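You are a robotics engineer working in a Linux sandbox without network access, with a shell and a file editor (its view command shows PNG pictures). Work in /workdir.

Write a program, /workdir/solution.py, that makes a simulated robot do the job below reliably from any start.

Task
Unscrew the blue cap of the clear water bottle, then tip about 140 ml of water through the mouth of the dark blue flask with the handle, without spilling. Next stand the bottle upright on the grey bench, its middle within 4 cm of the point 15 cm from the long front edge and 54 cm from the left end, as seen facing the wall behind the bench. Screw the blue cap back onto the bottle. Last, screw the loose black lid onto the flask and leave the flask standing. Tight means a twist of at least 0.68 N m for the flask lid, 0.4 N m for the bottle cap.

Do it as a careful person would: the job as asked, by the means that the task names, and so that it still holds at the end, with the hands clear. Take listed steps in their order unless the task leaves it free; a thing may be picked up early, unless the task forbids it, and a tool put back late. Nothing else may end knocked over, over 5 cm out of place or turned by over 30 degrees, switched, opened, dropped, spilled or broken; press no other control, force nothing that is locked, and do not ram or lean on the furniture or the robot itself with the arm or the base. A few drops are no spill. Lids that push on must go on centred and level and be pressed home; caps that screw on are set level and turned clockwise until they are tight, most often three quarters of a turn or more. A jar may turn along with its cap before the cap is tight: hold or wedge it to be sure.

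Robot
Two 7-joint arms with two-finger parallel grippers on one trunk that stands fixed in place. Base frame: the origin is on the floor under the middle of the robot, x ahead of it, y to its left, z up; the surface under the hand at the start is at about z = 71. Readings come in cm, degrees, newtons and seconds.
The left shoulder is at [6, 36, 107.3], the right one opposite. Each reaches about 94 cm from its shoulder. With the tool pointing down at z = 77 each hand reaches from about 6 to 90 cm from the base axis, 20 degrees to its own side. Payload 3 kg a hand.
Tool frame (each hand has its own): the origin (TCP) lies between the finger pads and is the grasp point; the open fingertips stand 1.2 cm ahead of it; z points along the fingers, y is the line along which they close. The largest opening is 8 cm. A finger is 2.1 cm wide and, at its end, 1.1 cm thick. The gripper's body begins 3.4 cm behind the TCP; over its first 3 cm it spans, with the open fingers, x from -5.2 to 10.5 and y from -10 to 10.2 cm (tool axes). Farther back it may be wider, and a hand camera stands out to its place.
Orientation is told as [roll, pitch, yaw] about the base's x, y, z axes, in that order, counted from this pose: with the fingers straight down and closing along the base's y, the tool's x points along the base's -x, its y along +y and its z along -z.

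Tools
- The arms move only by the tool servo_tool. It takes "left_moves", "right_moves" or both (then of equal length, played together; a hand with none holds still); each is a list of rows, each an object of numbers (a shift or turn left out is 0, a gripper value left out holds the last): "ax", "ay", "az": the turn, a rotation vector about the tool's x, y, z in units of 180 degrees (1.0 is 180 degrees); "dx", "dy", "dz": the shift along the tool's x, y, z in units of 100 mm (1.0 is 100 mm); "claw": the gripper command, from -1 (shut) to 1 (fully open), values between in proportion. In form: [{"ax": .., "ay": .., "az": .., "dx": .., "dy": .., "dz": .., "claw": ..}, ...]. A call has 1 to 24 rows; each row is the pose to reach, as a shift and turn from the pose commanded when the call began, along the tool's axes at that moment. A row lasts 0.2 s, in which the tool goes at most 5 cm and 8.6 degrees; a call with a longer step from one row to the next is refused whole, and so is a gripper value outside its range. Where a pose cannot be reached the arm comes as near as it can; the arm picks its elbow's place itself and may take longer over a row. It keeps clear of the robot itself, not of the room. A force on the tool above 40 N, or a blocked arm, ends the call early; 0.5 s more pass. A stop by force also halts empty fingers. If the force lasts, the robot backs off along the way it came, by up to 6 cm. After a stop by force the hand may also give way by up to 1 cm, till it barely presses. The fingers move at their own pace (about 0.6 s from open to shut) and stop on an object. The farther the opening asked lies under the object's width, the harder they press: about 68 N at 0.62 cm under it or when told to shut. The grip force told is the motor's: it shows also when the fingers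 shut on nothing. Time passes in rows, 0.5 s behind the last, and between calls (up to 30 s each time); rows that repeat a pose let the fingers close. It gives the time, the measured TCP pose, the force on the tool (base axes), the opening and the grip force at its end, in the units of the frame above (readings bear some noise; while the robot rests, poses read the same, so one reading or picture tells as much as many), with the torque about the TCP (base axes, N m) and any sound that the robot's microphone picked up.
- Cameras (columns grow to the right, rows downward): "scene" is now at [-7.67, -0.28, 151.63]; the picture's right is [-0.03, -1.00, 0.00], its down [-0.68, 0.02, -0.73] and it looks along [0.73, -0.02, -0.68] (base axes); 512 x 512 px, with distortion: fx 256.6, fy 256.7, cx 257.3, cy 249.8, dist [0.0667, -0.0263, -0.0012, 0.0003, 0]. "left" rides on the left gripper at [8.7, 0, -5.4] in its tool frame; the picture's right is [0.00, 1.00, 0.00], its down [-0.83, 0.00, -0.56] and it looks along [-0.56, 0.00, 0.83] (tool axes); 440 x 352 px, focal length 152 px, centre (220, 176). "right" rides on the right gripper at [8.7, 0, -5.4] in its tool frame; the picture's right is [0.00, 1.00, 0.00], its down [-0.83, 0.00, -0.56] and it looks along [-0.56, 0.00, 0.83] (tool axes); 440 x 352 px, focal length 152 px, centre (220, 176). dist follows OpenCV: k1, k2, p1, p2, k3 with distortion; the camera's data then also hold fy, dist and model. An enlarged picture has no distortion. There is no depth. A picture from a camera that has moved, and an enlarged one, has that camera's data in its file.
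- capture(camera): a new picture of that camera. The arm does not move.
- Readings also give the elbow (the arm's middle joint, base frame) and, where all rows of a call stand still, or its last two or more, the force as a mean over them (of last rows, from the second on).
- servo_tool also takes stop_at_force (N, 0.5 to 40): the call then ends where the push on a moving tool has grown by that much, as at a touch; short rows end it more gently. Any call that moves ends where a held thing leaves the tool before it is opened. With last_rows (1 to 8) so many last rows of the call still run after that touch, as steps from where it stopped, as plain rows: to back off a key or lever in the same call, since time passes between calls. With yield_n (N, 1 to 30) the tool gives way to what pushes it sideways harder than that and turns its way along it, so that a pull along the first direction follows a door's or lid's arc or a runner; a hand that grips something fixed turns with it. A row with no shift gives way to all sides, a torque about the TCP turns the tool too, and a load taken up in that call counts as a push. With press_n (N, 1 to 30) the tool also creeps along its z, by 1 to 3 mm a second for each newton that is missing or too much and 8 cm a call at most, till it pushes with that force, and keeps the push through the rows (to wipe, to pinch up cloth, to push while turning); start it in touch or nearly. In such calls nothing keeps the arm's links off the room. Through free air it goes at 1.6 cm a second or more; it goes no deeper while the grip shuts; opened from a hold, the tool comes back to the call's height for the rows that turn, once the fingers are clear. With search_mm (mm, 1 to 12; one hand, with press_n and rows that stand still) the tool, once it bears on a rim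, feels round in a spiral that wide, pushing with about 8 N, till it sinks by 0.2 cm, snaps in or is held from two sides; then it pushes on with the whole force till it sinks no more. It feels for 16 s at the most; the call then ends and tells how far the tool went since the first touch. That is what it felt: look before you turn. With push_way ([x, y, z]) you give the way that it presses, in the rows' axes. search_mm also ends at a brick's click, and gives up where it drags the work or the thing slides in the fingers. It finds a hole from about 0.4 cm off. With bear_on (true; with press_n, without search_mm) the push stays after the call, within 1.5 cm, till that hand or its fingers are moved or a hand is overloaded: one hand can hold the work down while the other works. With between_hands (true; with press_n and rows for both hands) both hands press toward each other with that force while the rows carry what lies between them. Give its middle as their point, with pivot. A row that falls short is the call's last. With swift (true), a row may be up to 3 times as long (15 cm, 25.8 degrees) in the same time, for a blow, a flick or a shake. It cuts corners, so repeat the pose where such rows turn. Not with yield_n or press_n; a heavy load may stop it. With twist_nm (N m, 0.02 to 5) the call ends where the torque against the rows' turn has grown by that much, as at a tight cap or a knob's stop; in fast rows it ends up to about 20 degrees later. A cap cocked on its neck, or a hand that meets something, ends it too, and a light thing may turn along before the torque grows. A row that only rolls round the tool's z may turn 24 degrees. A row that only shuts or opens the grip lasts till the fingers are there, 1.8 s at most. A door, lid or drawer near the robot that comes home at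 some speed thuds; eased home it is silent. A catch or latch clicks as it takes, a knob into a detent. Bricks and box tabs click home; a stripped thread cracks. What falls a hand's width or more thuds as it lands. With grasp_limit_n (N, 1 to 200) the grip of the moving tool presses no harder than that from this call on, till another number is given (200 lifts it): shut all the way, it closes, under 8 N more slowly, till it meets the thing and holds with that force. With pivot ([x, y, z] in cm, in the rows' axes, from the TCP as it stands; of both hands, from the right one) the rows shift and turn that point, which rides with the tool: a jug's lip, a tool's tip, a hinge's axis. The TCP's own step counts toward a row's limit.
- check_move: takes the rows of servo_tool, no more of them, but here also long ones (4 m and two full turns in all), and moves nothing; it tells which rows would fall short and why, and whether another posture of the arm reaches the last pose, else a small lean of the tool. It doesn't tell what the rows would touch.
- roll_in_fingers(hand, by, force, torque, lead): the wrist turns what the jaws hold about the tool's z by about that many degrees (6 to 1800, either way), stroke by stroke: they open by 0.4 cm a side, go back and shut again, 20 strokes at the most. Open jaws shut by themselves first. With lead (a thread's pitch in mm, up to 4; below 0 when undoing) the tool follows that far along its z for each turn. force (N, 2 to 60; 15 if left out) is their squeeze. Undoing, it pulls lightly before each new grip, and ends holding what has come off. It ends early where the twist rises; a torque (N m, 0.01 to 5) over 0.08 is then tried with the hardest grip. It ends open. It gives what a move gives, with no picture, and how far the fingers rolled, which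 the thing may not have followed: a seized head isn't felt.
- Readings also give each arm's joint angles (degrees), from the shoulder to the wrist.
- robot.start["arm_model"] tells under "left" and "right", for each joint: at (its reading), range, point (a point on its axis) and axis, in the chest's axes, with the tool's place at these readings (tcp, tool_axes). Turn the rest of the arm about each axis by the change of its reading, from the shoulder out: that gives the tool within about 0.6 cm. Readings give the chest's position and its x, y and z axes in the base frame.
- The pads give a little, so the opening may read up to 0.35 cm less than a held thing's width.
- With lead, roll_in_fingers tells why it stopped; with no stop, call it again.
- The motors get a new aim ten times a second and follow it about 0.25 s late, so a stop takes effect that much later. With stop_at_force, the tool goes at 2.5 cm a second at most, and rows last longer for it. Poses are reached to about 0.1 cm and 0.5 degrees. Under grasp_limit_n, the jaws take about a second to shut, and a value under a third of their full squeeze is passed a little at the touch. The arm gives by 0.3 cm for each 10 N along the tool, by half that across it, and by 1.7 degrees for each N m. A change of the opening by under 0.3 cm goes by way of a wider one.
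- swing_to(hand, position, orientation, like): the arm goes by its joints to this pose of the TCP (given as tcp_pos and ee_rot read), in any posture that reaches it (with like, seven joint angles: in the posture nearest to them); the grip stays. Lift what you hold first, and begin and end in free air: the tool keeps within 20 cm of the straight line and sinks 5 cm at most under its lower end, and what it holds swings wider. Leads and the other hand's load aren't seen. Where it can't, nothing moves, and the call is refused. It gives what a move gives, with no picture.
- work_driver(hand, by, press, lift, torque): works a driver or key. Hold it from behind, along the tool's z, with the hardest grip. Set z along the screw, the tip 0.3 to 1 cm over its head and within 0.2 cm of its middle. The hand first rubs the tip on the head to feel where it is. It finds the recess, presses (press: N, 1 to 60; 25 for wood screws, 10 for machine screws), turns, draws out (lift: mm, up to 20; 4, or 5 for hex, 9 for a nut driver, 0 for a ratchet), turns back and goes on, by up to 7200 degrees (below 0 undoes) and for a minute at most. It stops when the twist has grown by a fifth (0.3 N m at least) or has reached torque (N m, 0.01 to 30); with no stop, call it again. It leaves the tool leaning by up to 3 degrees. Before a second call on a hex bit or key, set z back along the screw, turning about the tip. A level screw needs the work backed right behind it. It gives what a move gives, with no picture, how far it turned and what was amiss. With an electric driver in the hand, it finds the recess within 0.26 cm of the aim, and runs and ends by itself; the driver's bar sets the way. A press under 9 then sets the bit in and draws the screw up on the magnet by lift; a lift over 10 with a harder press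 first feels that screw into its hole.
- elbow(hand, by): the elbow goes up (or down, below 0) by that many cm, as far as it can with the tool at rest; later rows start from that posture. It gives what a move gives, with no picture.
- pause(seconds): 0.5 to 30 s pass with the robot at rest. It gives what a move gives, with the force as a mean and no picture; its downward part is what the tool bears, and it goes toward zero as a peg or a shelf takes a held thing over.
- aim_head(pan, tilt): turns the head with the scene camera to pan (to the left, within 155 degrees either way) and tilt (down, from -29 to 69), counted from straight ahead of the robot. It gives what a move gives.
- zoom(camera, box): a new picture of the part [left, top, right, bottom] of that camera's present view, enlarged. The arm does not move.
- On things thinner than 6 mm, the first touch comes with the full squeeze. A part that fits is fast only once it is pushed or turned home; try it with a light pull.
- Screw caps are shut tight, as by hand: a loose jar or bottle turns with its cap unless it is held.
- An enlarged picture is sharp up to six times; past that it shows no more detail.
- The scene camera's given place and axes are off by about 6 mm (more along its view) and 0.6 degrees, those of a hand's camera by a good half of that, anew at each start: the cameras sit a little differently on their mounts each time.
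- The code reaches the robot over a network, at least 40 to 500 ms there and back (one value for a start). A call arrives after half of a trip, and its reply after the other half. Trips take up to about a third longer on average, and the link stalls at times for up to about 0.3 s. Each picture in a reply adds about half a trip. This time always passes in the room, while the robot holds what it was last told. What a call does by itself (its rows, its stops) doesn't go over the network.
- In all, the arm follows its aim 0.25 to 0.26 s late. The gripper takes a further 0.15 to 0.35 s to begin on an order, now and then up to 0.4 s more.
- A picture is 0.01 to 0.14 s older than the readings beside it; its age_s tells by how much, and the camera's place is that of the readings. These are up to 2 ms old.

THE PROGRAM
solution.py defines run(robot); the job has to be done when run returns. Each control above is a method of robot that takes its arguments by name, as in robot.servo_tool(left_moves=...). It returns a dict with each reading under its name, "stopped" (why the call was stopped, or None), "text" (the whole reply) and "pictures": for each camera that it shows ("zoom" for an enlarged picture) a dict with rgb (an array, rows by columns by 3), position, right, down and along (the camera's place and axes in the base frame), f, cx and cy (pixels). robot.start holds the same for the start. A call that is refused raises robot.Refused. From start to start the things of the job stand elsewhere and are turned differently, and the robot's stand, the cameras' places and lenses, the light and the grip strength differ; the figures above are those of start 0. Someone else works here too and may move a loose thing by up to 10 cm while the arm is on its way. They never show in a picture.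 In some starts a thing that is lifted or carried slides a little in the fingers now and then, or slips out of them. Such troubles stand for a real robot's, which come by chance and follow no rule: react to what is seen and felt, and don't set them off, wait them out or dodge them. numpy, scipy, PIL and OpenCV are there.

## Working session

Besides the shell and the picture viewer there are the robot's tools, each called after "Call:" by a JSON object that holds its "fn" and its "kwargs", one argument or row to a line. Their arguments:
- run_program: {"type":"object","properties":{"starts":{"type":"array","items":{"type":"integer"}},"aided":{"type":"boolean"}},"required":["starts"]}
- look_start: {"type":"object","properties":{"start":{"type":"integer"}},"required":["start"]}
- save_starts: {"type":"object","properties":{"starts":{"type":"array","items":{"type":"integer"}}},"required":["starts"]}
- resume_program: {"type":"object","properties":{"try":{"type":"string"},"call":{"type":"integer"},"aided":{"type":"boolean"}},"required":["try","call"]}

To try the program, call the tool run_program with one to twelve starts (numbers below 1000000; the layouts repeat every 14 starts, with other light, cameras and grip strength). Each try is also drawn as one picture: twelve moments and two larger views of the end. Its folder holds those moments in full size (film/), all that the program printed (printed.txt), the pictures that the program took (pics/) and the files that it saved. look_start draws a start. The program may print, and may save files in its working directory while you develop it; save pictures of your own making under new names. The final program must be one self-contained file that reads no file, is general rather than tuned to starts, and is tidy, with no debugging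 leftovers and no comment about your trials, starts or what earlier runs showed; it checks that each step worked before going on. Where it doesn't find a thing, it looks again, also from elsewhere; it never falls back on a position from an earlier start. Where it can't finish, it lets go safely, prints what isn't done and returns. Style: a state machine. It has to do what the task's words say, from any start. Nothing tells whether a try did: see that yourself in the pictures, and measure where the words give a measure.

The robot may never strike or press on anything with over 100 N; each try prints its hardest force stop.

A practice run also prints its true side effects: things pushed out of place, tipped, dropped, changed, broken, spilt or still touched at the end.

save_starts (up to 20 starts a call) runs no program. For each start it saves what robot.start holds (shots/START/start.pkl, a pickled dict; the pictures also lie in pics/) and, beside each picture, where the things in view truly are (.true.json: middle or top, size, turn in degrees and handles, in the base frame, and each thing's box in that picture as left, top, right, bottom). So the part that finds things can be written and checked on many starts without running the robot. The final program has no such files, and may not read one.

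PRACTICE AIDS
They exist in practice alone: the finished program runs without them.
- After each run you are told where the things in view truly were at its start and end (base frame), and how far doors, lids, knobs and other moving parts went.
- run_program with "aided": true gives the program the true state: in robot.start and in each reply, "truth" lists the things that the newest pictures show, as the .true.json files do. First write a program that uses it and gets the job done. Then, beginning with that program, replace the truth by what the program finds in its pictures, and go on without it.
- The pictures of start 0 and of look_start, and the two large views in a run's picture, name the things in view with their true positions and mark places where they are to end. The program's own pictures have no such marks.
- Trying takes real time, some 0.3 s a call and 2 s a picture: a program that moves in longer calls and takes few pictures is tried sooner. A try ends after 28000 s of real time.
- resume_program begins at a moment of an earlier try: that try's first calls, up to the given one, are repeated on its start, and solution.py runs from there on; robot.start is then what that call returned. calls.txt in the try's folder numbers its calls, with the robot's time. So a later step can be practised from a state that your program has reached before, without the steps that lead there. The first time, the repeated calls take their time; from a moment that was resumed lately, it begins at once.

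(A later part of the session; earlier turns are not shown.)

```bash
cd /workdir; sed -n 1,420p dev/p3_job.py
```

```text
# ---------------------------------------------------------------- the job

STANDING = {RIM: BENCH + 17.0, LID: BENCH, CAPPED: BENCH + 23.35, RING: BENCH + 21.5, CAP: BENCH + 1.4}
NAMES = {RIM: 'flask', LID: 'lid', CAPPED: 'bottle', RING: 'open bottle', CAP: 'cap'}
RIGHT_OVERHEAD, LEFT_OVERHEAD = BENCH + 28.5, BENCH + 37.0      # the hands pass over everything here
LOOKOUTS = [{'left': (52, 54, 116), 'right': (48, -32, 114)},
            {'left': (42, 36, 120), 'right': (58, -14, 118)},
            {'left': (60, 68, 112), 'right': (38, -42, 112)}]
LEFT_ASIDE = np.array([54.0, 46.0, LEFT_OVERHEAD])

BOTTLE_YAW, POUR_YAW, FLASK_YAW = -70.0, -55.0, -65.0           # the ways that the left fingers point
BOTTLE_GRIP_HEIGHT, FLASK_GRIP_HEIGHT, BOTTLE_LIFT = 10.0, 12.5, 3.0
BODY_WIDTH = (5.3, 7.0)                                         # the fingers' gap on the bottle or the flask
RING_TO_MOUTH, NECK_RADIUS, PITCH = 1.5, 1.3, 0.3
NEWTONS_PER_ML, ML_PER_DEGREE = 0.00981, 22.0
# At each tilt of the bottle, how far its lip stays before and above the middle of the flask's mouth.
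LIP_TILT = (0.0, 30.0, 55.0, 70.0, 80.0, 87.0, 95.0, 110.0)
LIP_BACK = (15.0, 10.0, 4.5, 0.8, 0.4, 0.3, 0.3, 0.3)
LIP_HEIGHT = (9.0, 8.5, 6.5, 4.2, 2.8, 1.9, 1.6, 1.6)

# A thing that screws on: its shape alone and in place, and the shape of its seat; its height over the
# seat when set on and when tight; the TCP's height over it; the fingers' gap when they hold it, when
# they hold it by its round wall alone, and when they are clear of it; the twist to be reached.
Closure = namedtuple('Closure', 'alone placed seat set_on tight grip width wall opening twist')
BOTTLE_CAP = Closure(CAP, CAPPED, RING, 2.15, 1.85, -0.15, (2.7, 3.6), (2.7, 3.6), 4.6, 0.58)
FLASK_LID = Closure(LID, LID, RIM, 0.45, 0.1, 1.9, (6.4, 7.4), (6.4, 6.88), 8.0, 0.95)

OPEN, POUR, STAND, RECAP, CLOSE = STEPS = (
    'unscrew the cap', 'pour the water', 'stand the bottle at its place', 'screw the cap back on',
    'screw the lid onto the flask')


class Job:
    """The state machine: each state is a method that returns the next state, or None at the end."""

    def __init__(self, robot):
        self.rig = Rig(robot)
        self.left, self.right = self.rig.hands['left'], self.rig.hands['right']
        self.places = {}            # where each shape was last seen
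        self.top = CAPPED           # the shape that the top of the bottle shows
        self.handle = None          # the bearing of the flask's handle
        self.bar = np.nan           # the yaw at which the fingers met the bar of the lid
        self.goal = None            # where the bottle is to stand
        self.work_spot = None       # where both hands can work on the flask
        self.lean = 0               # of the right hand against what it holds
        self.in_right = None        # the held thing in the right tool frame: (place, axis)
        self.ring_in_left = None    # the ring of the held bottle in the left tool frame
        self.squeeze = 30.0         # on the soft bottle
        self.full_weight = None     # of the bottle before the pour
        self.last_tilt = None       # the farthest that the bottle has been tipped
        self.poured = None          # in ml, once the pour is over
        self.done = set()

    # ------------------------------------------------------------ finding things

    def see(self, shape, reach, camera='right', near=None, share=None):
        """Looks for a shape near where it was, and notes its place. Returns the view, or None."""
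        near = self.places[shape] if near is None else near
        view = self.rig.look(camera, near, shape.circles[0][0] + reach)
        rough = camera != 'right' or reach > 5
        found = best_fit(view, shape, ([] if rough else [near]) + search(view, shape, near, reach),
                         share=share or (min(shape.share, 0.63) if rough else shape.share),
                         pinch=self.left.pose()[1][:, 1] if shape is RING else None)
        if found is None or abs(found.place[2] - near[2]) > (3.0 if rough else 1.5):
            return None
        ray = found.place - view.position
        self.places[shape] = view.position + ray * (near[2] - view.position[2]) / ray[2] if rough else found.place
        return view

    def measure(self, shape):
        """A close look with the right camera, and a wider one if the thing isn't there: its place."""
        if not (self.see(shape, 2.5) or (self.see(shape, 13) and self.see(shape, 2.5))):
            self.locate(shape)
            raise Setback(f'the {NAMES[shape]} was not where it had been')
        return self.places[shape]

    def locate(self, shape):
        """Searches the bench for a standing shape, with each camera and from several places."""
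        middle = np.array([62.0, 2.0, STANDING[shape]])
        if self.see(shape, 40, 'scene', middle):
            return
        for lookout in LOOKOUTS:
            self.go_to_lookout(lookout)
            if any(self.see(shape, 40, camera, middle) for camera in ('scene', 'right', 'left')):
                return
        raise Stuck(f'the {NAMES[shape]} is nowhere to be seen')

    def go_to_lookout(self, lookout):
        """Takes the right hand up and aside, and the left one too if it isn't at work."""
        self.right.travel(np.array(lookout['right'], float), from_above(0), RIGHT_OVERHEAD)
        if self.left.pose()[1][2, 2] < -0.9:
            self.left.travel(np.array(lookout['left'], float), DOWN, LEFT_OVERHEAD)

    def watch(self, shape, yaw, height, short=2.0):
        """Takes the right hand to where its camera, looking toward yaw, sees the shape from above."""
        R = from_above(yaw)
        self.right.travel(drawn_in(self.places[shape] + height * UP - short * heading(yaw), R), R, RIGHT_OVERHEAD)
        return self.measure(shape)

    def find_handle(self, yaw):
        views = []
        for turn in (0, -70, 60):
            mouth = self.watch(RIM, yaw + turn, 16)
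            views.append(self.rig.look('right', mouth - 3 * UP, 10))
            self.handle = handle_bearing(views, mouth)
            if self.handle is not None:
                return
        raise Setback("the flask's handle was not seen")

    def bottle(self):
        return self.places[self.top]

    def posts(self, flask=False):
        """The things that are in a hand's way."""
        posts = [(at_height(self.bottle(), STANDING[CAPPED]), 3.3)]
        if flask:
            posts += [(self.places[RIM], 3.3), (self.places[RIM] + 5.6 * heading(self.handle) - 1.3 * UP, 1.8)]
        return posts

    # ------------------------------------------------------------ taking things and letting them go

    def reach_down(self, shape, R, grip, heights, force):
        """Takes a standing thing from above, with a look from each height on the way down."""
        place = self.places[shape]
        self.right.travel(drawn_in(place + (grip + heights[0]) * UP, R), R, RIGHT_OVERHEAD)
        for height in heights[1:] + (0.0,):
            if apart(self.measure(shape), place) > 2.5:
                raise Setback(f'the {NAMES[shape]} has been moved')
            place = self.places[shape]
            aim = place + (grip + height) * UP
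            if self.right.move(drawn_in(aim, R) if height else aim, R, step=2.0, stop_at_force=8):
                raise Setback(f'the fingers met something beside the {NAMES[shape]}')
        self.right.shut(force)

    def reach_in(self, shape, R, height, force):
        """Takes a standing thing from the side with the left hand, while the right camera watches."""
        place, way = self.places[shape], R[:, 2]
        self.left.travel(at_height(place - 6 * way, LEFT_OVERHEAD), R, LEFT_OVERHEAD)
        for back in (11.0, 5.5, 0.3):
            if apart(self.measure(shape), place) > (2.0 if back > 10 else 1.0):
                raise Setback(f'the {NAMES[shape]} has been moved')
            place = self.places[shape]
            aim = at_height(place - back * way, BENCH + height)
            if back > 10:
                self.left.move(aim, R)
            elif self.left.move(aim, R, step=2.0, stop_at_force=8):
                raise Setback(f'the fingers met something beside the {NAMES[shape]}')
        if apart(self.measure(shape), place) > 0.6:
            raise Setback(f'the {NAMES[shape]} has been moved')
        self.left.shut(force)
        if not self.left.holds(*BODY_WIDTH):
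            raise Setback(f'the left hand missed the {NAMES[shape]}')

    def free_right(self):
        """Opens the right hand and lifts it clear."""
        self.in_right = None
        if self.right.read('finger_gap') < 7.7:
            self.right.open()
        self.right.rise(RIGHT_OVERHEAD)

    def free_left(self):
        """Opens the left hand, draws it back and takes it aside, once the right one is out of its way."""
        self.ring_in_left = None
        if self.left.read('finger_gap') < 7.7:
            self.left.open()
        p, R = self.left.pose()
        if R[2, 2] < -0.9 or np.linalg.norm(p - LEFT_ASIDE) < 2:
            return
        nearest = min(apart(q, p) for q in (self.bottle(), self.places[RIM]))
        if p[2] < BENCH + 20 and nearest < 9:
            self.left.shift((nearest - 10.5) * R[:, 2], step=2.5)
        if apart(self.right.pose()[0], self.left.pose()[0]) < 25:
            self.go_to_lookout(LOOKOUTS[0])
        self.left.travel(LEFT_ASIDE, R, LEFT_OVERHEAD)

    def note_held(self, place, axis=UP):
        p, R = self.right.pose()
        self.in_right = R.T @ (place - p) * [1, 0, 1], R.T @ axis

    def held(self):
        """The place and the axis of the thing in the right hand."""
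        p, R = self.right.pose()
        return p + R @ self.in_right[0], R @ self.in_right[1]

    def check_held(self, closure):
        """Looks whether the cap or lid has slid or turned in the fingers, and notes it."""
        (place, axis), R = self.held(), self.right.pose()[1]
        view = self.rig.look('right', place, closure.alone.circles[0][0] + 1.8)
        guesses = [place + R @ slide for slide in ([0, 0, 0], [0, 0, 0.6], [0.6, 0, 0], [-0.6, 0, 0])]
        found = best_fit(view, closure.alone, guesses, share=0.5, axis=axis, hinge=R[:, 1])
        if found:
            turned = found.axis @ axis < np.cos(np.radians(5))
            if turned or np.linalg.norm(found.place - place) > 0.35:
                self.note_held(found.place, found.axis if turned else axis)

    def note_ring(self, ring):
        p, R = self.left.pose()
        self.ring_in_left = R.T @ (ring - p)

    def ring(self):
        p, R = self.left.pose()
        return p + R @ self.ring_in_left

    def check_ring(self, reach=4.0):
        """Looks whether the open bottle has slid in the fingers; tells whether its ring was seen."""
        ring, R = self.ring(), self.left.pose()[1]
        view = self.rig.look('right', ring, reach + 1.8)
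        guesses = [ring] + search(view, RING, ring, reach, R.T[[0, 2]], R[:, 0])
        found = best_fit(view, RING, guesses, axis=R[:, 0], pinch=R[:, 1])
        if found:
            self.note_ring(found.place)
        return found is not None

    def bottle_slid(self):
        """How far the bottle is from where the fingers took it."""
        return np.linalg.norm(self.ring_in_left - [STANDING[RING] - BENCH - BOTTLE_GRIP_HEIGHT, 0.0, 0.3])

    # ------------------------------------------------------------ states: getting ready

    def survey(self):
        """Finds the things, and from the bench's corner the bottle's place."""
        self.go_to_lookout(LOOKOUTS[0])
        self.rig.aim_head(2, 45)
        for shape in (CAPPED, RIM, LID):
            self.locate(shape)
        inside = at_height(self.bottle(), BENCH)
        for lookout in LOOKOUTS:
            self.go_to_lookout(lookout)
            found = bench_corner(self.rig.look('left', inside + [0, 36, 0], 30), inside)
            if found:
                corner, yaw = found
                self.goal = corner + GOAL_FROM_FRONT * heading(yaw) - GOAL_FROM_LEFT * heading(yaw + 90)
                self.work_spot = self.goal - 8.5 * heading(yaw) - 21.0 * heading(yaw + 90)
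                self.go_to_lookout(LOOKOUTS[0])
                return self.calibrate
        raise Stuck("the bench's corner is not to be seen")

    def calibrate(self):
        """Learns how the right camera sits on its mount, from four views of the flask's rim."""
        self.rig.mounts['right'] = np.zeros(6)
        away, views, places = bearing(self.places[RIM] - SHOULDER), [], []
        for turn, lean, height, short in ((0, 0, 22, 8), (0, 20, 12, 6), (90, 0, 12, 3), (180, 0, 12, 3)):
            R, mouth = from_above(away + turn, lean), at_height(self.places[RIM], STANDING[RIM])
            self.right.travel(drawn_in(mouth + height * UP - short * heading(away), R), R, RIGHT_OVERHEAD)
            if not views:
                self.measure(RIM)
            views.append(self.see(RIM, 2.5))
            places.append(self.places[RIM])
            if views[-1] is None:
                raise Setback("the flask's rim was not seen well")
        mount, mouth, misfit = mount_error(views, places)
        if misfit > 4:
            raise Setback('the views of the flask disagree')
        self.rig.mounts['right'], self.places[RIM] = mount, mouth
        return self.move_flask

    def flask_grips(self, spot):
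        """The ways to bring the flask to a spot, its handle away from the left hand: (merit, axes, turn)."""
        mouth, shares = self.places[RIM], np.linspace(0, 1, 7)
        away = bearing(mouth - SHOULDER)
        for lean, turn, aside in product((0, 15, 25, 35), range(-90, 181, 10), range(-30, 31, 10)):
            R, by = from_above(away + turn, lean), wrap(FLASK_YAW + aside - self.handle)
            off_handle = abs(wrap(2 * (away + turn + 90 - self.handle))) / 2
            end = turn + by + wrap(away - bearing(spot - SHOULDER))
            low, high = (-80, 80) if lean else (-90, 180)
            if off_handle < 35 or not (low <= turn <= high and low <= end <= high):
                continue
            poses = [(mouth + (spot - mouth) * s - 0.9 * UP, rot(UP, by * s) @ R) for s in shares]
            if all(in_reach(*pose) for pose in poses):
                gap = min(clearance(*pose, self.posts()) for pose in poses)
                if gap > 1:
                    effort = 0.5 * lean + 0.05 * abs(by) + 0.01 * abs(turn)
                    yield 10 * min(gap, 3) + 0.1 * min(off_handle, 60) - effort, R, by

    def flask_plan(self):
        """A free spot for the flask and the best way there: (spot, axes, turn), or None."""
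        mouth = self.places[RIM]
        for shift in sorted(product((0, 3, 6, 9), (0, 3, -3, -6, -9), (0,)), key=np.linalg.norm):
            spot = at_height(self.work_spot + shift, mouth[2])
            path = np.linspace(mouth, spot, 7)[1:]
            if (apart(spot, self.places[LID]) > 14 and apart(spot, self.goal) > 19
                    and all(apart(p, self.places[LID]) > 7.5 and apart(p, self.bottle()) > 11.5 for p in path)):
                best = max(self.flask_grips(spot), key=lambda grip: grip[0], default=None)
                if best:
                    return spot, *best[1:]
        return None

    def move_flask(self):
        """Brings the flask, just clear of the bench, to where both hands can work on it."""
        self.free_right()
        self.free_left()
        self.find_handle(bearing(self.places[RIM] - SHOULDER) + 90)
        self.see(CAPPED, 13, 'scene')
        self.see(LID, 13, 'scene')
        then = self.hold_flask if RECAP in self.done else self.take_bottle
        plan = self.flask_plan()
        if plan is None or (apart(plan[0], self.places[RIM]) < 2 and abs(wrap(self.handle - FLASK_YAW)) < 40):
            return then
        spot, R, by = plan
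        self.reach_down(RIM, R, -0.9, (10.0, 3.5), 40.0)
        if not self.right.holds(*BODY_WIDTH):
            raise Setback('the right hand missed the flask')
        self.note_held(self.places[RIM])
        self.right.shift(0.8 * UP, step=1.0)
        R = rot(UP, by) @ R
        try:
            self.right.move(spot - R @ self.in_right[0] + 0.8 * UP, R, step=2.0)
            self.right.shift(-1.5 * UP, step=0.3, stop_at_force=4)
        finally:
            self.places[RIM] = at_height(self.held()[0], STANDING[RIM])
        self.handle = wrap(self.handle + by)
        self.free_right()
        if apart(self.measure(RIM), spot) > 2:
            raise Setback('the flask did not get to its spot')
        return then

    # ------------------------------------------------------------ states: the bottle

    def bottle_spot(self):
        """The goal, a little nearer to the right arm where that is stretched there."""
        nearer = np.clip(apart(self.goal, SHOULDER) - 77.0, 0.0, 1.5)
        return self.goal - nearer * heading(bearing(self.goal - SHOULDER))

    def with_bottle(self):
        """Notes how the left hand has gripped the standing bottle; returns what is to be done with it."""
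        self.note_ring(at_height(self.measure(self.top), STANDING[RING]))
        if self.poured is None:
            return self.lift_bottle if self.top is RING else self.unscrew_cap
        if apart(self.bottle(), self.goal) > 3:
            return self.stand_bottle
        self.done.add(STAND)
        if self.top is RING:
            return self.set_cap
        return self.inspect if CLOSE in self.done else self.hold_flask

    def take_bottle(self):
        self.free_left()
        self.watch(self.top, BOTTLE_YAW + 180, 11, 8)
        self.reach_in(self.top, from_side(BOTTLE_YAW), BOTTLE_GRIP_HEIGHT, self.squeeze)
        return self.with_bottle()

    def unscrew_cap(self):
        self.free_right()
        top = self.bottle()
        self.lean = least_lean([top, at_height(self.bottle_spot(), top[2])])
        if self.lean is None:
            return self.stand_bottle
        self.take_off(BOTTLE_CAP)
        self.top, self.places[RING] = RING, at_height(self.bottle(), STANDING[RING])
        self.done.add(OPEN)
        return self.lift_bottle if self.poured is None else self.set_cap

    def lift_bottle(self):
        """Lifts the open bottle a little and weighs it."""
        if not self.left.holds(*BODY_WIDTH):
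            return self.take_bottle
        self.left.shift((STANDING[RING] + BOTTLE_LIFT - self.ring()[2]) * UP, step=2.0)
        weight = self.weigh(20)
        if not self.check_ring() or self.bottle_slid() > 1.6 or weight < POUR_ML * NEWTONS_PER_ML / 4:
            print('The bottle does not hang as it was gripped.')
            return self.stand_bottle
        if self.last_tilt is None:
            self.full_weight = weight
        return self.pour

    def pour_pose(self, tilt):
        """The left hand's pose that tilts the bottle so, with its lip on the way to the flask's mouth."""
        R = from_side(POUR_YAW, tilt)
        lip = (self.places[RIM] - np.interp(tilt, LIP_TILT, LIP_BACK) * heading(POUR_YAW - 90)
               + np.interp(tilt, LIP_TILT, LIP_HEIGHT) * UP)
        return lip - R @ (self.ring_in_left + [RING_TO_MOUTH, NECK_RADIUS, 0.0]), R

    def tilt_now(self):
        axis = self.left.pose()[1][:, 0]
        return float(np.degrees(np.arccos(np.clip(axis[2], -1, 1))))

    def tilt_to(self, tilt, pace=5.0, hold=0):
        """Tilts the bottle by pace degrees a row, and stands still for hold rows."""
        start = self.tilt_now()
        p0, shares = self.left.pose()[0], eased(abs(tilt - start) / pace)
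        off_path = p0 - self.pour_pose(start)[0]
        poses = [self.pour_pose(start + (tilt - start) * s) for s in shares]
        poses = [(p + (1 - s) * off_path, R) for (p, R), s in zip(poses, shares)]
        self.left.play(poses + poses[-1:] * hold)

    def right_bottle(self):
        """Turns the tipped bottle upright, with a look on the way whether it has slid."""
        if self.tilt_now() > 60:
            self.tilt_to(55.0)
            self.check_ring()
        if self.tilt_now() > 5:
            self.tilt_to(0.0)

    def weigh(self, seconds):
        self.rig.call('pause', seconds=seconds)
        return self.left.weight()

    def gone(self, seconds):
        """How many ml have left the bottle."""
        return (self.full_weight - self.weigh(seconds)) / NEWTONS_PER_ML

    def pour(self):
        """Tips the bottle over the flask, a little at a time, till it has lost the weight asked for."""
        self.right_bottle()
        if not self.left.holds(*BODY_WIDTH):
            return self.take_bottle
        if self.bottle_slid() > 2.5:
            return self.stand_bottle
        R = from_above(POUR_YAW + 90)
        self.right.travel(drawn_in(self.places[RIM] + 16 * UP + 4 * heading(POUR_YAW + 90), R), R, RIGHT_OVERHEAD + 3)
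        self.measure(RIM)
        self.left.move(*self.pour_pose(0.0), step=2.0)
        for tilt in (55.0, 70.0):
            mouth = self.places[RIM]
            self.tilt_to(tilt)
            if not self.check_ring() or self.bottle_slid() > 2.5:
                raise Setback('the bottle has slid in the fingers')
            if not self.see(RIM, 2.5, share=0.55) or apart(self.places[RIM], mouth) > 1:
```

```bash
cd /workdir; sed -n 420,720p dev/p3_job.py; cat dev/dbg.py
```

```text
            if not self.see(RIM, 2.5, share=0.55) or apart(self.places[RIM], mouth) > 1:
                raise Setback('the flask has been moved')
        poured = 0.0 if self.last_tilt is None else self.gone(8)
        for _ in range(3):
            if poured < POUR_ML - 12:
                self.let_run(poured)
                poured = self.gone(8)
        self.poured = poured
        print(f'Poured about {poured:.0f} ml.')
        if abs(poured - POUR_ML) < 25:
            self.done.add(POUR)
        return self.stand_bottle

    def let_run(self, poured):
        """Tilts on in ever smaller steps while the water runs, and back when enough has gone."""
        onset = 87.0 - (self.full_weight - 2.6) / NEWTONS_PER_ML / ML_PER_DEGREE
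        tilt = float(np.clip(onset, 72.0, 88.0)) if self.last_tilt is None else self.last_tilt
        self.tilt_to(tilt - 4, pace=3.0)
        while poured < POUR_ML - 7 and tilt < LIP_TILT[-1]:
            self.check_ring(2.0)
            tilt += float(np.clip(0.6 * (POUR_ML - poured) / ML_PER_DEGREE, 0.25, 2.0))
            self.last_tilt = tilt
            self.tilt_to(tilt, pace=1.5, hold=12)
            poured = self.gone(3 if poured < POUR_ML / 3 else 7)
        self.tilt_to(min(onset, tilt) - 9, pace=3.0)

    def stand_bottle(self):
        """Sets the bottle down at its place, lets it settle and takes hold of it again."""
        self.right_bottle()
        if not self.left.holds(*BODY_WIDTH):
            return self.take_bottle
        R, spot = from_side(BOTTLE_YAW), at_height(self.bottle_spot(), STANDING[RING])
        self.right.rise(RIGHT_OVERHEAD + BOTTLE_LIFT)
        self.left.rise(self.left.pose()[0][2] + spot[2] + BOTTLE_LIFT - self.ring()[2])
        self.left.move(spot + BOTTLE_LIFT * UP - R @ self.ring_in_left, R, step=2.0)
        if not (self.left.shift(-1.5 * UP, step=1.0, stop_at_force=4)
                or self.left.shift(-4.5 * UP, step=0.3, stop_at_force=4)):
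            raise Setback('the bottle did not meet the bench')
        self.left.open()
        self.places[self.top] = at_height(spot, STANDING[self.top])
        place = self.watch(self.top, bearing(spot - SHOULDER), 10)
        if apart(place, spot) > 2:
            return self.take_bottle
        self.left.move(at_height(place - 0.3 * R[:, 2], BENCH + BOTTLE_GRIP_HEIGHT), R, stop_at_force=8)
        self.left.shut(self.squeeze)
        return self.with_bottle()

    # ------------------------------------------------------------ turning the cap and the lid

    def yaw_in(self, low, high):
        return wrap(yaw_of(self.right.pose()[1]), (low + high) / 2)

    def downward(self):
        """The way down, in the right tool's axes."""
        return [float(v) for v in -self.right.pose()[1][2]]

    def grip_anew(self, closure, place, yaw, aside):
        """Lets go of the cap or lid and grips it at yaw, or farther aside if the lid's bar is in the way."""
        centre = place + closure.grip * UP
        for yaw in (yaw, yaw + aside, yaw + 2 * aside):
            if self.right.read('finger_gap') < closure.opening - 0.3:
                self.right.open(closure.opening)
            now = wrap(yaw_of(self.right.pose()[1]), bearing(place - SHOULDER) + 45)
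            if abs(yaw - now) > 3:
                self.right.move(centre, from_above(now, self.lean), step=1.0)
                self.right.turn(place, yaw - now, pace=20)
            self.right.move(centre, from_above(yaw, self.lean), step=1.0)
            self.right.shut()
            if self.right.holds(*closure.wall):
                return
        raise Setback(f'the right hand missed the {NAMES[closure.alone]}')

    def take_off(self, closure):
        """Turns the cap or lid counter-clockwise till it lifts off."""
        low, high = stroke(self.places[closure.placed], self.lean)
        aside = min((high - low) / 3, 50.0)
        self.right.open(min(closure.opening + 0.9, 8.0))
        self.reach_down(closure.placed, from_above(low, self.lean), closure.grip, (7.0, 2.7), 200.0)
        place, turned = self.places[closure.placed], 0.0
        if not self.right.holds(*closure.wall):
            self.grip_anew(closure, place, low + aside, aside / 2)
        for needed in (330.0, 480.0, 720.0):
            while turned < needed:
                if self.yaw_in(low, high) > high - 10:
                    self.grip_anew(closure, place + PITCH * min(turned / 360, 1) * UP, max(high - 180, low), aside)
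                by = min(high - self.yaw_in(low, high), needed - turned)
                self.right.turn(place, by, rise=PITCH * by / 360, pace=12)
                turned += by
            self.note_held(place + PITCH * UP)
            p, R = self.right.commanded()
            if not self.right.shift(2.2 * UP, step=0.4, stop_at_force=6):
                self.right.move(drawn_in(p + 7.2 * UP, R))
                return
            self.right.move(p, R)
            self.hold_harder(closure)
        raise Setback(f'the {NAMES[closure.alone]} did not come off')

    def hold_harder(self, closure):
        """Squeezes the bottle a little more, in case it turns along with its cap."""
        if closure is BOTTLE_CAP:
            self.squeeze = min(self.squeeze + 8, 50.0)
            self.left.shut(self.squeeze)

    def set_on(self, closure, height, backs):
        """Sets the held cap or lid on its seat and lets go, so that it settles level.

        The seat is first looked at from this height, with the hand turned back from the end of its
        stroke by each of backs; the errors of opposite views cancel.
        """
        low, high = stroke(self.places[closure.seat] + 2 * UP, self.lean)
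        sightings = []
        for back in backs:
            R = from_above(max(high - back, low), self.lean)
            self.right.travel(drawn_in(self.places[closure.seat] + height * UP, R), R, RIGHT_OVERHEAD)
            sightings.append(self.measure(closure.seat))
        if apart(sightings[0], sightings[-1]) > 0.7:
            raise Setback(f'the {NAMES[closure.seat]} has been moved')
        seat = self.places[closure.seat] = np.mean(sightings, axis=0)
        for gap in (2.4, 1.2):
            if not self.right.holds(*closure.width):
                raise Setback(f'the {NAMES[closure.alone]} has left the hand')
            self.check_held(closure)
            R = Rotation.from_rotvec(np.cross(R @ self.in_right[1], UP)).as_matrix() @ R
            self.right.move(seat + (closure.set_on + gap) * UP - R @ self.in_right[0], R, step=2.0)
        self.right.move(seat + (closure.set_on - 0.8) * UP - R @ self.in_right[0], R, step=0.2, stop_at_force=4)
        if closure is BOTTLE_CAP and self.held()[0][2] > seat[2] + closure.set_on + 0.35:
            self.right.play([self.right.commanded()] * 3, press_n=6, search_mm=4, push_way=self.downward())
        if self.held()[0][2] > seat[2] + closure.set_on + (0.45 if closure is BOTTLE_CAP else 0.8):
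            raise Setback(f'the {NAMES[closure.alone]} does not sit on its thread')
        self.in_right = None
        self.right.open(closure.opening)
        self.places[closure.placed] = seat + closure.set_on * UP

    def screw_down(self, closure):
        """Turns the cap or lid clockwise till it is tight; tells whether it then sits as it should."""
        seat = self.places[closure.seat]
        self.lean = least_lean([seat + 2 * UP]) or 0
        low, high = stroke(seat + 2 * UP, self.lean)
        aside = -min((high - low) / 3, 50.0)
        self.grip_anew(closure, seat + closure.set_on * UP, high, aside)
        turned, twist, nudges = 0.0, 0.0, 0
        while twist < closure.twist and turned < 620 and nudges < 24:
            if self.yaw_in(low, high) < low + 3:
                sunk = min(PITCH * turned / 360, closure.set_on - closure.tight)
                self.grip_anew(closure, seat + (closure.set_on - sunk) * UP, min(low + 180, high), aside)
            start = self.yaw_in(low, high)
            if twist < 0.13:
                snug = self.right.turn(seat, low - start, pace=10, press_n=6, push_way=self.downward(), twist_nm=0.2)
                twist = 0.25 if snug else 0.0
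            else:
                self.right.turn(seat, -float(np.clip(9 * (closure.twist - twist), 1.5, 3.5)))
                twist, nudges = self.right.read('ft_torque')[2], nudges + 1
                if nudges in (10, 17):
                    self.hold_harder(closure)
            turned += start - self.yaw_in(low, high)
        self.right.open(closure.opening)
        p, R = self.right.pose()
        self.right.move(drawn_in(p + 7 * UP, R))
        tight_place = self.places[closure.placed] = seat + closure.tight * UP
        return bool(twist > 0.85 * closure.twist and turned > 150 and self.see(closure.placed, 2.5)
                    and np.linalg.norm(self.places[closure.placed] - tight_place) < 0.6)

    # ------------------------------------------------------------ states: closing the bottle and the flask

    def set_cap(self):
        if not self.right.holds(*BOTTLE_CAP.width):
            return self.fetch_cap
        self.set_on(BOTTLE_CAP, 9.0, (90,))
        self.top = CAPPED
        return self.screw_cap

    def fetch_cap(self):
        """Finds the cap on the bench, after it has left the hand, and picks it up."""
        raise Stuck('the cap is lost')

    def screw_cap(self):
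        if not self.screw_down(BOTTLE_CAP):
            print('The cap does not sit tight.')
            return self.unscrew_cap
        self.done.add(RECAP)
        self.free_right()
        return self.hold_flask

    def hold_flask(self):
        """Takes the flask with the camera below, which leaves the room above it to the right hand."""
        self.free_left()
        self.find_handle(FLASK_YAW + 180)
        mouth = self.places[RIM]

        def room(yaw):
            R = from_side(yaw, 180)
            path = [at_height(mouth - back * R[:, 2], BENCH + FLASK_GRIP_HEIGHT) for back in (0, 4, 8, 11)]
            return min(clearance(p, R, self.posts()) for p in path)

        yaws = [y for y in np.arange(-85.0, -54.0, 5.0) if abs(wrap(y - self.handle)) < 55 and room(y) > 1]
        if not yaws or least_lean([mouth + 2 * UP]) is None:
            return self.move_flask
        yaw = max(yaws, key=lambda y: min(room(y), 2.5) - 0.02 * abs(y - FLASK_YAW))
        self.watch(RIM, yaw + 180, 13, 8)
        if self.left.pose()[1][2, 0] > 0.5:
            self.left.move(R=from_side(yaw, 90))
        self.reach_in(RIM, from_side(yaw, 180), FLASK_GRIP_HEIGHT, 200.0)
        self.measure(RIM)
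        return self.take_lid

    def take_lid(self):
        self.free_right()
        foot = self.watch(LID, bearing(self.places[LID] - SHOULDER), 28)
        grip, grips = foot + FLASK_LID.grip * UP, []
        for lean in (0, 15, 30):
            if in_reach(self.places[RIM] + 5 * UP, from_above(bearing(self.places[RIM] - SHOULDER), lean)):
                for yaw in np.arange(*stroke(grip, lean), 10.0):
                    gap = clearance(grip, from_above(yaw, lean), self.posts(flask=True))
                    if gap > 0.8:
                        grips.append((gap - 0.3 * lean - 20 * (abs(wrap(2 * (yaw - self.bar))) < 90), yaw, lean))
        if not grips:
            return self.move_flask
        _, yaw, self.lean = max(grips)
        self.reach_down(LID, from_above(yaw, self.lean), FLASK_LID.grip, (12.0, 4.5), 60.0)
        if not self.right.holds(*FLASK_LID.wall):
            self.bar = yaw
            raise Setback("the right hand did not get hold of the lid's wall")
        self.note_held(self.places[LID])
        return self.set_lid

    def set_lid(self):
        if not self.right.holds(*FLASK_LID.width):
            self.free_right()
            self.locate(LID)
            return self.take_lid
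        self.set_on(FLASK_LID, 16.0, (180, 0))
        return self.screw_lid

    def screw_lid(self):
        if not self.screw_down(FLASK_LID):
            print('The lid does not sit tight.')
            return self.unscrew_lid
        self.done.add(CLOSE)
        return self.inspect

    def unscrew_lid(self):
        self.free_right()
        self.take_off(FLASK_LID)
        return self.set_lid

    def inspect(self):
        """Takes the hands clear, and looks whether the flask and the bottle still stand as they should."""
        self.free_right()
        self.free_left()
        R = from_above(bearing(self.places[LID] - SHOULDER))
        self.right.travel(drawn_in(self.places[LID] + 16 * UP, R), R, RIGHT_OVERHEAD)
        if not (self.see(LID, 2.5) or self.see(LID, 13) or self.see(LID, 13, 'scene')):
            self.done.discard(CLOSE)
            raise Stuck('the closed flask is not seen standing')
        if apart(self.watch(CAPPED, bearing(self.bottle() - SHOULDER), 12, 6), self.goal) > 3:
            self.done.discard(STAND)
            return self.take_bottle
        self.go_to_lookout(LOOKOUTS[0])
        return None

    # ------------------------------------------------------------ running

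    def lay_aside(self):
        """Lays the cap or lid that the right hand carries on a free patch of the bench."""
        if self.in_right and self.right.holds(2.0, 7.5) and self.right.pose()[0][2] > STANDING[RIM]:
            spots = [self.work_spot + shift for shift in product((2, 10), (-24, -17, -10), (0,))]
            spot = max(spots, key=lambda s: min(apart(s, p) for p in (self.places[RIM], self.bottle())))
            self.right.travel(spot + 9 * UP, from_above(bearing(spot - SHOULDER), self.lean), RIGHT_OVERHEAD)
            self.right.shift(-9 * UP, step=0.5, stop_at_force=4)

    def lower_bottle(self):
        """Stands the bottle that the left hand carries on the bench."""
        if self.ring_in_left is not None and self.left.holds(*BODY_WIDTH):
            self.right_bottle()
            self.left.shift(-6 * UP, step=0.3, stop_at_force=4)
            self.places[self.top] = at_height(self.ring(), STANDING[self.top])

    def run(self):
        setbacks = (Setback, self.rig.robot.Refused)
        state, visits = self.survey, Counter()
        try:
            while state:
                visits[state] += 1
                if visits[state] > 6:
                    raise Stuck(f'the step "{state.__name__}" keeps failing')
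                try:
                    state = state()
                except setbacks as setback:
                    print(f'Trying "{state.__name__}" anew: {setback}.')
        except Stuck as reason:
            print(f'Giving up: {reason}.')
            for step in (self.lower_bottle, self.lay_aside, self.free_right, self.free_left):
                with suppress(*setbacks):
                    step()
        left = [step for step in STEPS if step not in self.done]
        print('Not done: ' + '; '.join(left) + '.' if left else 'All steps are done.')


def run(robot):
    Job(robot).run()


# ======== development only
import time as _time, traceback as _tb, sys as _sys, pickle as _pk
np.set_printoptions(precision=2, suppress=True, linewidth=200, legacy='1.25')
_S = dict(n=0, T={}, t0=_time.time(), zoom=0, trace=[], t=0, job=None, short=[], hard=0)
_log = open('log.txt', 'w')
_print = print
def _L(*a):
    _print(*a, file=_log, flush=True)
def print(*a, **k):
    _L(*a); _S['short'].append('#%d ' % _S['n'] + ' '.join(map(str, a))[:130])
def _v(x): return '[' + ','.join('%.2f' % v for v in x) + ']'
_call = Rig.call
def _who():
    w = [f.name for f in _tb.extract_stack()[:-2] if f.name in Job.__dict__ and f.name != 'run']
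    return '>'.join(w[:1] + w[1:][-1:])
def _dbg_call(self, control, **a):
    try:
        r = _call(self, control, **a)
    except Exception as e:
        print('REFUSED', control, str(e)[:300]); raise
    _S['n'] += 1; _S['zoom'] += control == 'zoom'
    _S['T'].update({t['name']: t for t in r.get('truth', [])})
    if control in ('servo_tool', 'pause'):
        _S['t'] = r['time_s']
        s = 'right' if 'right_moves' in a else 'left'; h = self.hands[s]; R = h.pose()[1]
        o = ' '.join('%s=%s' % (k[:4], v) for k, v in a.items() if not k.endswith('moves') and k != 'push_way')
        ang = 'y%.0f l%.1f' % (wrap(yaw_of(R), 90), np.degrees(np.arccos(min(-R[2, 2], 1)))) if s == 'right' else 'az%.0f t%.1f' % (bearing(R[:, 2]), np.degrees(np.arccos(np.clip(R[2, 0], -1, 1))))
        known = ('time_s', 'left_', 'right_', 'chest', 'head pan', 'left joints allow', 'right joints allow', 'stops so far')
        ex = [l[:190] for l in r['text'].split('\n') if not l.startswith(known) and not l.startswith('stopped in')]
        st = r['stopped']
        st = '' if not st else 'STOP' + st[15:17] if ('changed by as much' in st or 'torque grew' in st) else 'STOP ' + st[11:160]
        _L('%d t%.0f %s %s%d %s' % (_S['n'], r['time_s'], _who(), s[0].upper(), len(a.get(s + '_moves', [])), o), _v(r[s + '_tcp_pos']), ang, 'F' + str(r.get(s + '_mean force', r[s + '_ft_force'])).replace(' ', ''), 'T%.2f' % r[s + '_ft_torque'][2], 'g%.2f/%.0f' % (r[s + '_finger_gap'], r[s + '_grip_force']), st, *ex)
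        _S['trace'].append(dict(n=_S['n'], who=_who(), q={k: r[k + '_joint angles'] for k in ('left', 'right')}))
        for l in ex:
            if l and 'search_mm' not in a: _S['short'].append('#%d %s' % (_S['n'], l[-90:]))
    return r
Rig.call = _dbg_call
_bf = best_fit
def best_fit(view, shape, guesses, **o):
    f = _bf(view, shape, guesses, **o)
    name, dz = {RIM: ('flask', 8.5), LID: ('flask lid', -1.8), CAP: ('bottle cap', .7), CAPPED: ('bottle cap', .7), RING: ('water bottle', 10)}[shape]
    t = _S['T'].get(name); e = ''; X = None
    if t:
        X = np.array(t['centre']) + dz * o.get('axis', UP) - (2.1 * heading(t['yaw']) if shape is RIM else 0)
        e = 'yaw %s tilt %s' % (t['yaw'], t['tilt']) + (' ERR %s' % _v(f.place - X) if f else ' true ' + _v(X))
    j = _S['job']
    if f and shape is RING and 'axis' in o:
        p, R = j.left.pose(); e += ' inleft ' + _v(R.T @ (f.place - p))
    if f and 'hinge' in o:
        p, R = j.right.pose(); e += ' inright ' + _v(R.T @ (f.place - p))
    _L('   %d z%d see %s' % (_S['n'], _S['zoom'], NAMES[shape]), '%s s%.2f a%.1f' % (_v(f.place), f.share, np.degrees(np.arccos(min(f.axis[2], 1)))) if f else 'NONE', e)
    _S['trace'].append(dict(n=_S['n'], zoom=_S['zoom'], who=_who(), name=NAMES[shape], guesses=guesses, options=o, fit=f and tuple(f), true=X, mount=j.rig.mounts['right'], left=j.left.pose(), right=j.right.pose()))
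    return f
def _loud(name):
    f = globals()[name]
    def g(*a, **k):
        r = f(*a, **k); _L('  ', name, r); return r
    globals()[name] = g
for _n in ('mount_error', 'handle_bearing', 'bench_corner', 'least_lean'): _loud(_n)
_sd = Job.screw_down
def _screw(self, c):
    ok = _sd(self, c); seat = self.places[c.seat]
    T = [l.split(' T')[1][:5] for l in open('log.txt') if 'screw_down R1 ' in l and ' T' in l]
    print('screwed', NAMES[c.alone], ok, 'T', T[-2:-1], 'off', _v(self.places[c.placed] - seat - c.tight * UP)); return ok
Job.screw_down = _screw
def _body(job): job.run()
def run(robot):
    try:
        _S['job'] = Job(robot); _body(_S['job'])
    except Exception:
        _L(_tb.format_exc()); _S['short'].append(_tb.format_exc()[-500:])
    _pk.dump(_S['trace'], open('trace.pkl', 'wb'))
    _print('\n'.join(_S['short'][-22:])); _print('sim', int(_S['t']), 'real', int(_time.time() - _S['t0']))
```

```bash
cd /workdir; cat dev/mock1.py; cat dev/mall.sh; cat dev/lg.sh; ls runs; ls runs/012 | head -30; cat dev/pf.py dev/ps.py
```

```text
import sys,os,numpy as np,kin,types
from scipy.spatial.transform import Rotation as Rot
G={}; exec(''.join(open(f).read() for f in ('p0_head.py','p1_vision.py','p2_hand.py','p3_job.py')),G)
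UP=G['UP']; heading=G['heading']; np.set_printoptions(precision=1,suppress=True,legacy='1.25')
class Mock:
    class Refused(Exception): pass
    def __init__(s,i,moves=()):
        s.start=kin.load(i); T=kin.truth(i); s.front=f=np.array(T['bench front']['top']); t=T['flask']
        b=np.array(T['water bottle']['centre']); F=np.array(t['centre'])-2.1*heading(t['yaw']); F[2]=88
        s.o=dict(bottle=[b+10*UP,np.eye(3)],cap=[b+11.85*UP,np.eye(3)],flask=[F,G['rot'](UP,t['yaw'])],lid=[f+[-1,-21.9,0],np.eye(3)])
        s.t=0; s.arm={h:kin.Arm(s.start,h) for h in('left','right')}; s.q={h:s.arm[h].at.copy() for h in s.arm}
        s.gap={h:8. for h in s.arm}; s.held={h:None for h in s.arm}; s.turn=dict(cap=270.,lid=-1.); s.ml=250; s.notes=set(); s.moves=list(moves); s.gaps={}
    def note(s,k,*a):
        if k not in s.notes: s.notes.add(k); print('   MOCK',k,*a)
    def reply(s,**k):
        r=dict(stopped=None,text='time_s',time_s=round(s.t,1),pictures={})
        for h in s.arm:
            p,R,_,_=s.arm[h].fk(s.q[h]); r[h+'_tcp_pos']=list(map(float,np.round(p,2))); r[h+'_ee_rot']=Rot.from_matrix(R@kin.DOWN).as_euler('xyz',degrees=True).round(1)
            w=0.15+s.ml*.00981 if s.held[h]=='bottle' else 0
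            r[h+'_ft_force']=r[h+'_mean force']=[0,0,-w]; r[h+'_finger_gap']=s.gap[h]; r[h+'_grip_force']=30 if s.held[h] else 0; r[h+'_joint angles']=s.q[h]
            r[h+'_ft_torque']=[0,0,max(0,s.turn.get(s.held[h],0)-250)*0.03]
        r.update(k); return r
    def balls(s,h):
        p,R,pts,ax=s.arm[h].fk(s.q[h]); B=G['HAND_BALLS'][:-2]
        fl=p-10.7*R[:,2]; j7=p-21*R[:,2]
        segs=[(pts[1],pts[2],6.5),(pts[2],pts[3],6.5),(pts[3],pts[5],6),(pts[5],j7,5.5),(j7,fl,4.7)]
        C=np.concatenate([np.linspace(a,b,8) for a,b,r in segs]+[p+B[:,:3]@R.T]); r=np.r_[np.repeat([x[2] for x in segs],8),B[:,3]]
        return C,r
    def gap2(s):
        (a,ra),(b,rb)=s.balls('left'),s.balls('right'); d=np.linalg.norm(a[:,None]-b,axis=2)-ra[:,None]-rb
        d[40:,40:]+=5.5
        i,j=np.unravel_index(d.argmin(),d.shape); return d.min(),min(i//8,5),min(j//8,5)
    def aim_head(s,**k): return s.reply()
    def pause(s,seconds): s.t+=seconds; return s.reply()
    def capture(s,camera): s.t+=.25; return s.reply(pictures={camera:s.start['pictures'][camera]})
    def servo_tool(s,left_moves=None,right_moves=None,**k):
        h='left' if left_moves else 'right'; rows=left_moves or right_moves; assert 1<=len(rows)<=24
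        p0,R0,_,_=s.arm[h].fk(s.q[h]); pp,Rp=p0,R0; stop=None; n=s.held[h]
        for r in rows:
            p=p0+R0@[r.get(a,0)*10 for a in('dx','dy','dz')]; R=R0@Rot.from_rotvec([r.get(a,0)*np.pi for a in('ax','ay','az')]).as_matrix()
            w=np.degrees(Rot.from_matrix(Rp.T@R).as_rotvec())
            if np.linalg.norm(p-pp)>5 or np.linalg.norm(w)>(24 if np.hypot(*w[:2])<0.5 else 8.6): raise s.Refused('long row %s %s'%(p-pp,w))
            s.q[h],e,a=s.arm[h].ik(p,R,s.q[h],it=14,centre=0.1); s.t+=.2
            if e>0.3 or a>1: s.note(('short',h,s.state),p,round(e,1),round(a,1),s.q[h].round())
            D=R@Rp.T; zz=pp[2]
            g=s.gap2()
            if g[0]<s.gaps.get(s.state,(99,))[0]: s.gaps[s.state]=g
            for m in ([n] if n else [])+(['cap'] if n=='bottle' and s.turn['cap']>=0 else []):
                s.o[m]=[p+D@(s.o[m][0]-pp),D@s.o[m][1]]
            pp,Rp=p,R
            for m,rad,top in (('bottle',3.25,1.85),('flask',3.25,0)):
                if m not in s.held.values() or s.held[h]!=m:
                    B=G['HAND_BALLS']; G['HAND_BALLS']=B[2:]; c=G['clearance'](p,R,[(s.o[m][0]+top*UP,rad if h=='left' or m=='flask' else 1.7)]); G['HAND_BALLS']=B
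                    if c<-0.2 and s.o[m][1][2,2]>.99: s.note(('hit',h,m,s.state),p,round(c,1))
            if n in s.turn:
                seat=s.o['bottle' if n=='cap' else 'flask'][0]; d=s.o[n][0]-seat
                if np.hypot(*d[:2])<.3 and d[2]<(2.25 if n=='cap' else .5) or s.turn[n]>=0:
                    s.turn[n]=max(s.turn[n],0)-np.degrees(Rot.from_matrix(D).as_rotvec()[2])-(0.05 if D[0,1]<1e-3 and p[2]>zz else 0)
                    if 'stop_at_force' in k and (s.turn[n]>1 or d[2]<(2.15 if n=='cap' else .4)): stop='force'; break
                    if 'twist_nm' in k and s.turn[n]>255: stop='twist'; break
            if n in('bottle','flask') and 'stop_at_force' in k and s.o[n][0][2]<(92.5 if n=='bottle' else 88): stop='force'; break
            if n=='bottle' and s.turn['cap']<0:
                s.ml=min(s.ml,250-22*(np.degrees(np.arccos(min(1,s.o[n][1][2,2])))-87.5))
            for mv in list(s.moves):
                if mv[0]==s.state and np.linalg.norm(s.o[mv[1]][0]-p)<20:
                    s.moves.remove(mv)
                    for m in [mv[1]]+(['cap'] if mv[1]=='bottle' else []): s.o[m][0]=s.o[m][0]+[*mv[2],0]
        if 'claw' in rows[-1]:
            s.gap[h]=(rows[-1]['claw']+1)*4; s.held[h]=None; s.t+=.8
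            if s.gap[h]<1:
                c=[m for m in(('cap','lid','flask') if h=='right' else ('bottle','flask')) if np.linalg.norm((s.o[m][0]-p)*[1,1,.3 if h=='right' else 0])<1]
                s.held[h]=c[0] if c else None; s.gap[h]=dict(cap=3.1,lid=6.8,flask=6.5,bottle=6.2).get(s.held[h],0)
        s.t+=0.8
        return s.reply(stopped=stop)
def go(i,moves=()):
    M=Mock(i,moves)
    def look(rig,cam,point,radius):
        M.t+=.7; return types.SimpleNamespace(position=np.array([-8,0,151.]) if cam=='scene' else rig.hands[cam].camera()[0],point=point,radius=radius)
    def bf(view,shape,guesses,**o):
        n={G['RIM']:'flask',G['LID']:'lid',G['CAP']:'cap',G['CAPPED']:'cap',G['RING']:'bottle'}[shape]; p,R=M.o[n]
        return G['Fit'](p,R[:,2],1) if np.linalg.norm(p-view.point)<view.radius else None
    G['Rig'].look=look; G['search']=lambda *a,**k:[]; G['best_fit']=bf; G['mount_error']=lambda v,p:(np.zeros(6),p[0],1)
    G['handle_bearing']=lambda v,m:G['bearing'](M.o['flask'][1][:,0]); G['bench_corner']=lambda v,p:(M.front+[-13,70,0],0.)
    job=G['Job'](M); seq=[]
    def named(f):
        def g(): M.state=f.__name__; seq.append('%s@%d'%(f.__name__,M.t)); return f()
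        g.__name__=f.__name__; return g
    for n in 'survey calibrate move_flask take_bottle unscrew_cap lift_bottle unscrew_lid pour stand_bottle fetch_cap set_cap screw_cap hold_flask take_lid set_lid screw_lid inspect'.split():
        if hasattr(job,n): setattr(job,n,named(getattr(job,n)))
    print('== start',i,moves); job.run(); print('  ',' '.join(q.split('@')[0][:9] for q in seq) if len(seq)!=15 else '','end',int(M.t),' '.join('%s:%.0f(%d%d)'%(k,*g) for k,g in M.gaps.items() if g[0]<8 and (g[1:]!=(5,5) or g[0]<6)))
if __name__=='__main__':
    for a in sys.argv[1:]: go(int(a))
#!/bin/bash
cd /workdir/dev; for i in 0 1 2 3 4 5 6 7 8 9 10 11 12 13; do python3 mock1.py $i > /tmp/m$i.txt 2>&1 & done; wait; for i in 0 1 2 3 4 5 6 7 8 9 10 11 12 13; do grep -v "^Poured\|All steps" /tmp/m$i.txt | cut -c1-250 | tr '\n' ' '; echo; done
#!/bin/bash
# lg.sh run pattern [width]
grep -E "$2" /workdir/runs/$1/log.txt | cut -c1-${3:-150}
002_start4
003_start6
004_start6
005_start6
006_start6
007_start6
008_start0
008_start4
008_start5
009_start100
009_start102
009_start103
009_start106
009_start109
009_start112
010_start0
010_start1
010_start11
010_start2
010_start3
010_start6
011_start0
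011_start3
012_start200
012_start201
012_start202
012_start203
012_start204
012_start205
012_start206
012_start207
012_start208
012_start209
012_start210
012_start211
013_start11
013_start12
013_start2
013_start3
013_start4
import re,glob,numpy as np
from scipy.optimize import least_squares
runs=[]
for f in sorted(glob.glob('../runs/012_*/log.txt')):
    T={int(l.split()[0]):float(l.split()[1]) for l in open(f[:-7]+'calls.txt') if re.match(r'\d+ [\d.]+ s',l)}
    ev=[];W=[]
    for l in open(f):
        m=re.match(r'(\d+) t\d+ (pour>tilt_to|pour>weigh|lift_bottle>weigh) L(\d+) (seco=(\d+))?.* t([\d.]+) F\[.*,(.*?)\]',l)
        if not m: continue
        n=int(m[1])
        if 'tilt_to' in m[2]:
            rows=int(m[3]); mv=rows-12 if rows>12 and float(m[6])>84 else rows
            ev.append((T[n]-0.2*rows-0.4,T[n]-0.2*rows-0.4+0.2*mv,float(m[6])))
        else: W.append((T[n]-int(m[5]),T[n],-float(m[7])))
    runs.append((ev,W))
def sim(ev,t1,c,p,k,th0,dt=.1):
    ts=np.arange(ev[0][0],t1+1,dt); xs=[ts[0]-1];ys=[0]
    for a,b,th in ev: xs+=[a,b]; ys+=[ys[-1],th]
    th=np.interp(ts,xs,ys); V=np.zeros(len(ts))
    for i in range(1,len(ts)): V[i]=V[i-1]+dt*c*(max(k*(th[i]-th0)-V[i-1],0)/30)**p
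    return ts,V
def res(x):
    out=[]
    for j,(ev,W) in enumerate(runs):
        ts,V=sim(ev,W[-1][1],x[0],x[1],x[2],x[3]+x[5+j])
        for a,b,w in W:
            v=V[(ts>=a)&(ts<=b)].mean() if a>ts[0] else 0
            out.append((x[4]-v*.00981-w)/(0.5/np.sqrt(10*(b-a))))
    return np.r_[out,x[5:]/.4]
r=least_squares(res,np.r_[10,1.5,22,86.5,2.6,np.zeros(len(runs))],diff_step=1e-3,x_scale=[1,.1,1,.3,.02]+[.3]*len(runs))
np.set_printoptions(precision=2,suppress=True); print(r.x,'rms',np.sqrt(np.mean(r.fun**2)),len(r.fun))
print([round(sim(ev,W[-1][1],*r.x[:3],r.x[3]+r.x[5+j])[1][-1]) for j,(ev,W) in enumerate(runs)]); print([W[0][2] for ev,W in runs])
import numpy as np
rng=np.random.default_rng(0)
def trial(c,p,k,th0,stop,gain,long,full_s,last,least,N=1500):
    out=[];TT=[]
    for _ in range(N//3):
        o=th0+rng.normal()*.35; V=0.; t=0
        def run(th,s):
            nonlocal V,t; acc=0; n=int(s/.25)
            for i in range(n): V+=min(.25*c*(max(k*(th-o)-V,0)/30)**p,max(k*(th-o)-V,0)); acc+=V
            t+=s; return acc/n
        e0=rng.normal()*51/np.sqrt(10*full_s); tilt=87.0-e0/22; poured=0
        for rnd in range(3):
            if poured<140-12:
                while poured<140-stop:
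                    tilt+=np.clip(gain*(140-poured)/22,least,2); th=tilt+rng.normal()*.3
                    s=3 if poured<140/3 else long
                    run(th,3.3); poured=run(th,s)+e0+rng.normal()*51/np.sqrt(10*s)
                run(th,.7); poured=V+e0+rng.normal()*51/np.sqrt(10*last)
        out.append(V); TT.append(t)
    return '%.0f±%.1f (%.0f..%.0f) t%.0f'%(np.mean(out),np.std(out),*np.percentile(out,[.5,99.5]),np.mean(TT))
for a in ((7,.6,7,20,8,.25),(12,.5,7,20,12,.25),(10,.5,10,30,15,.2),(10,.4,10,30,15,.15),(12,.5,10,30,15,.2),(8,.4,12,30,20,.1)):
    print(a,[trial(*m,*a) for m in ((.59,3.47,22.8,85.6),(8,1.5,22,86.6))])ls: cannot access 'runs/012': No such file or directory
```

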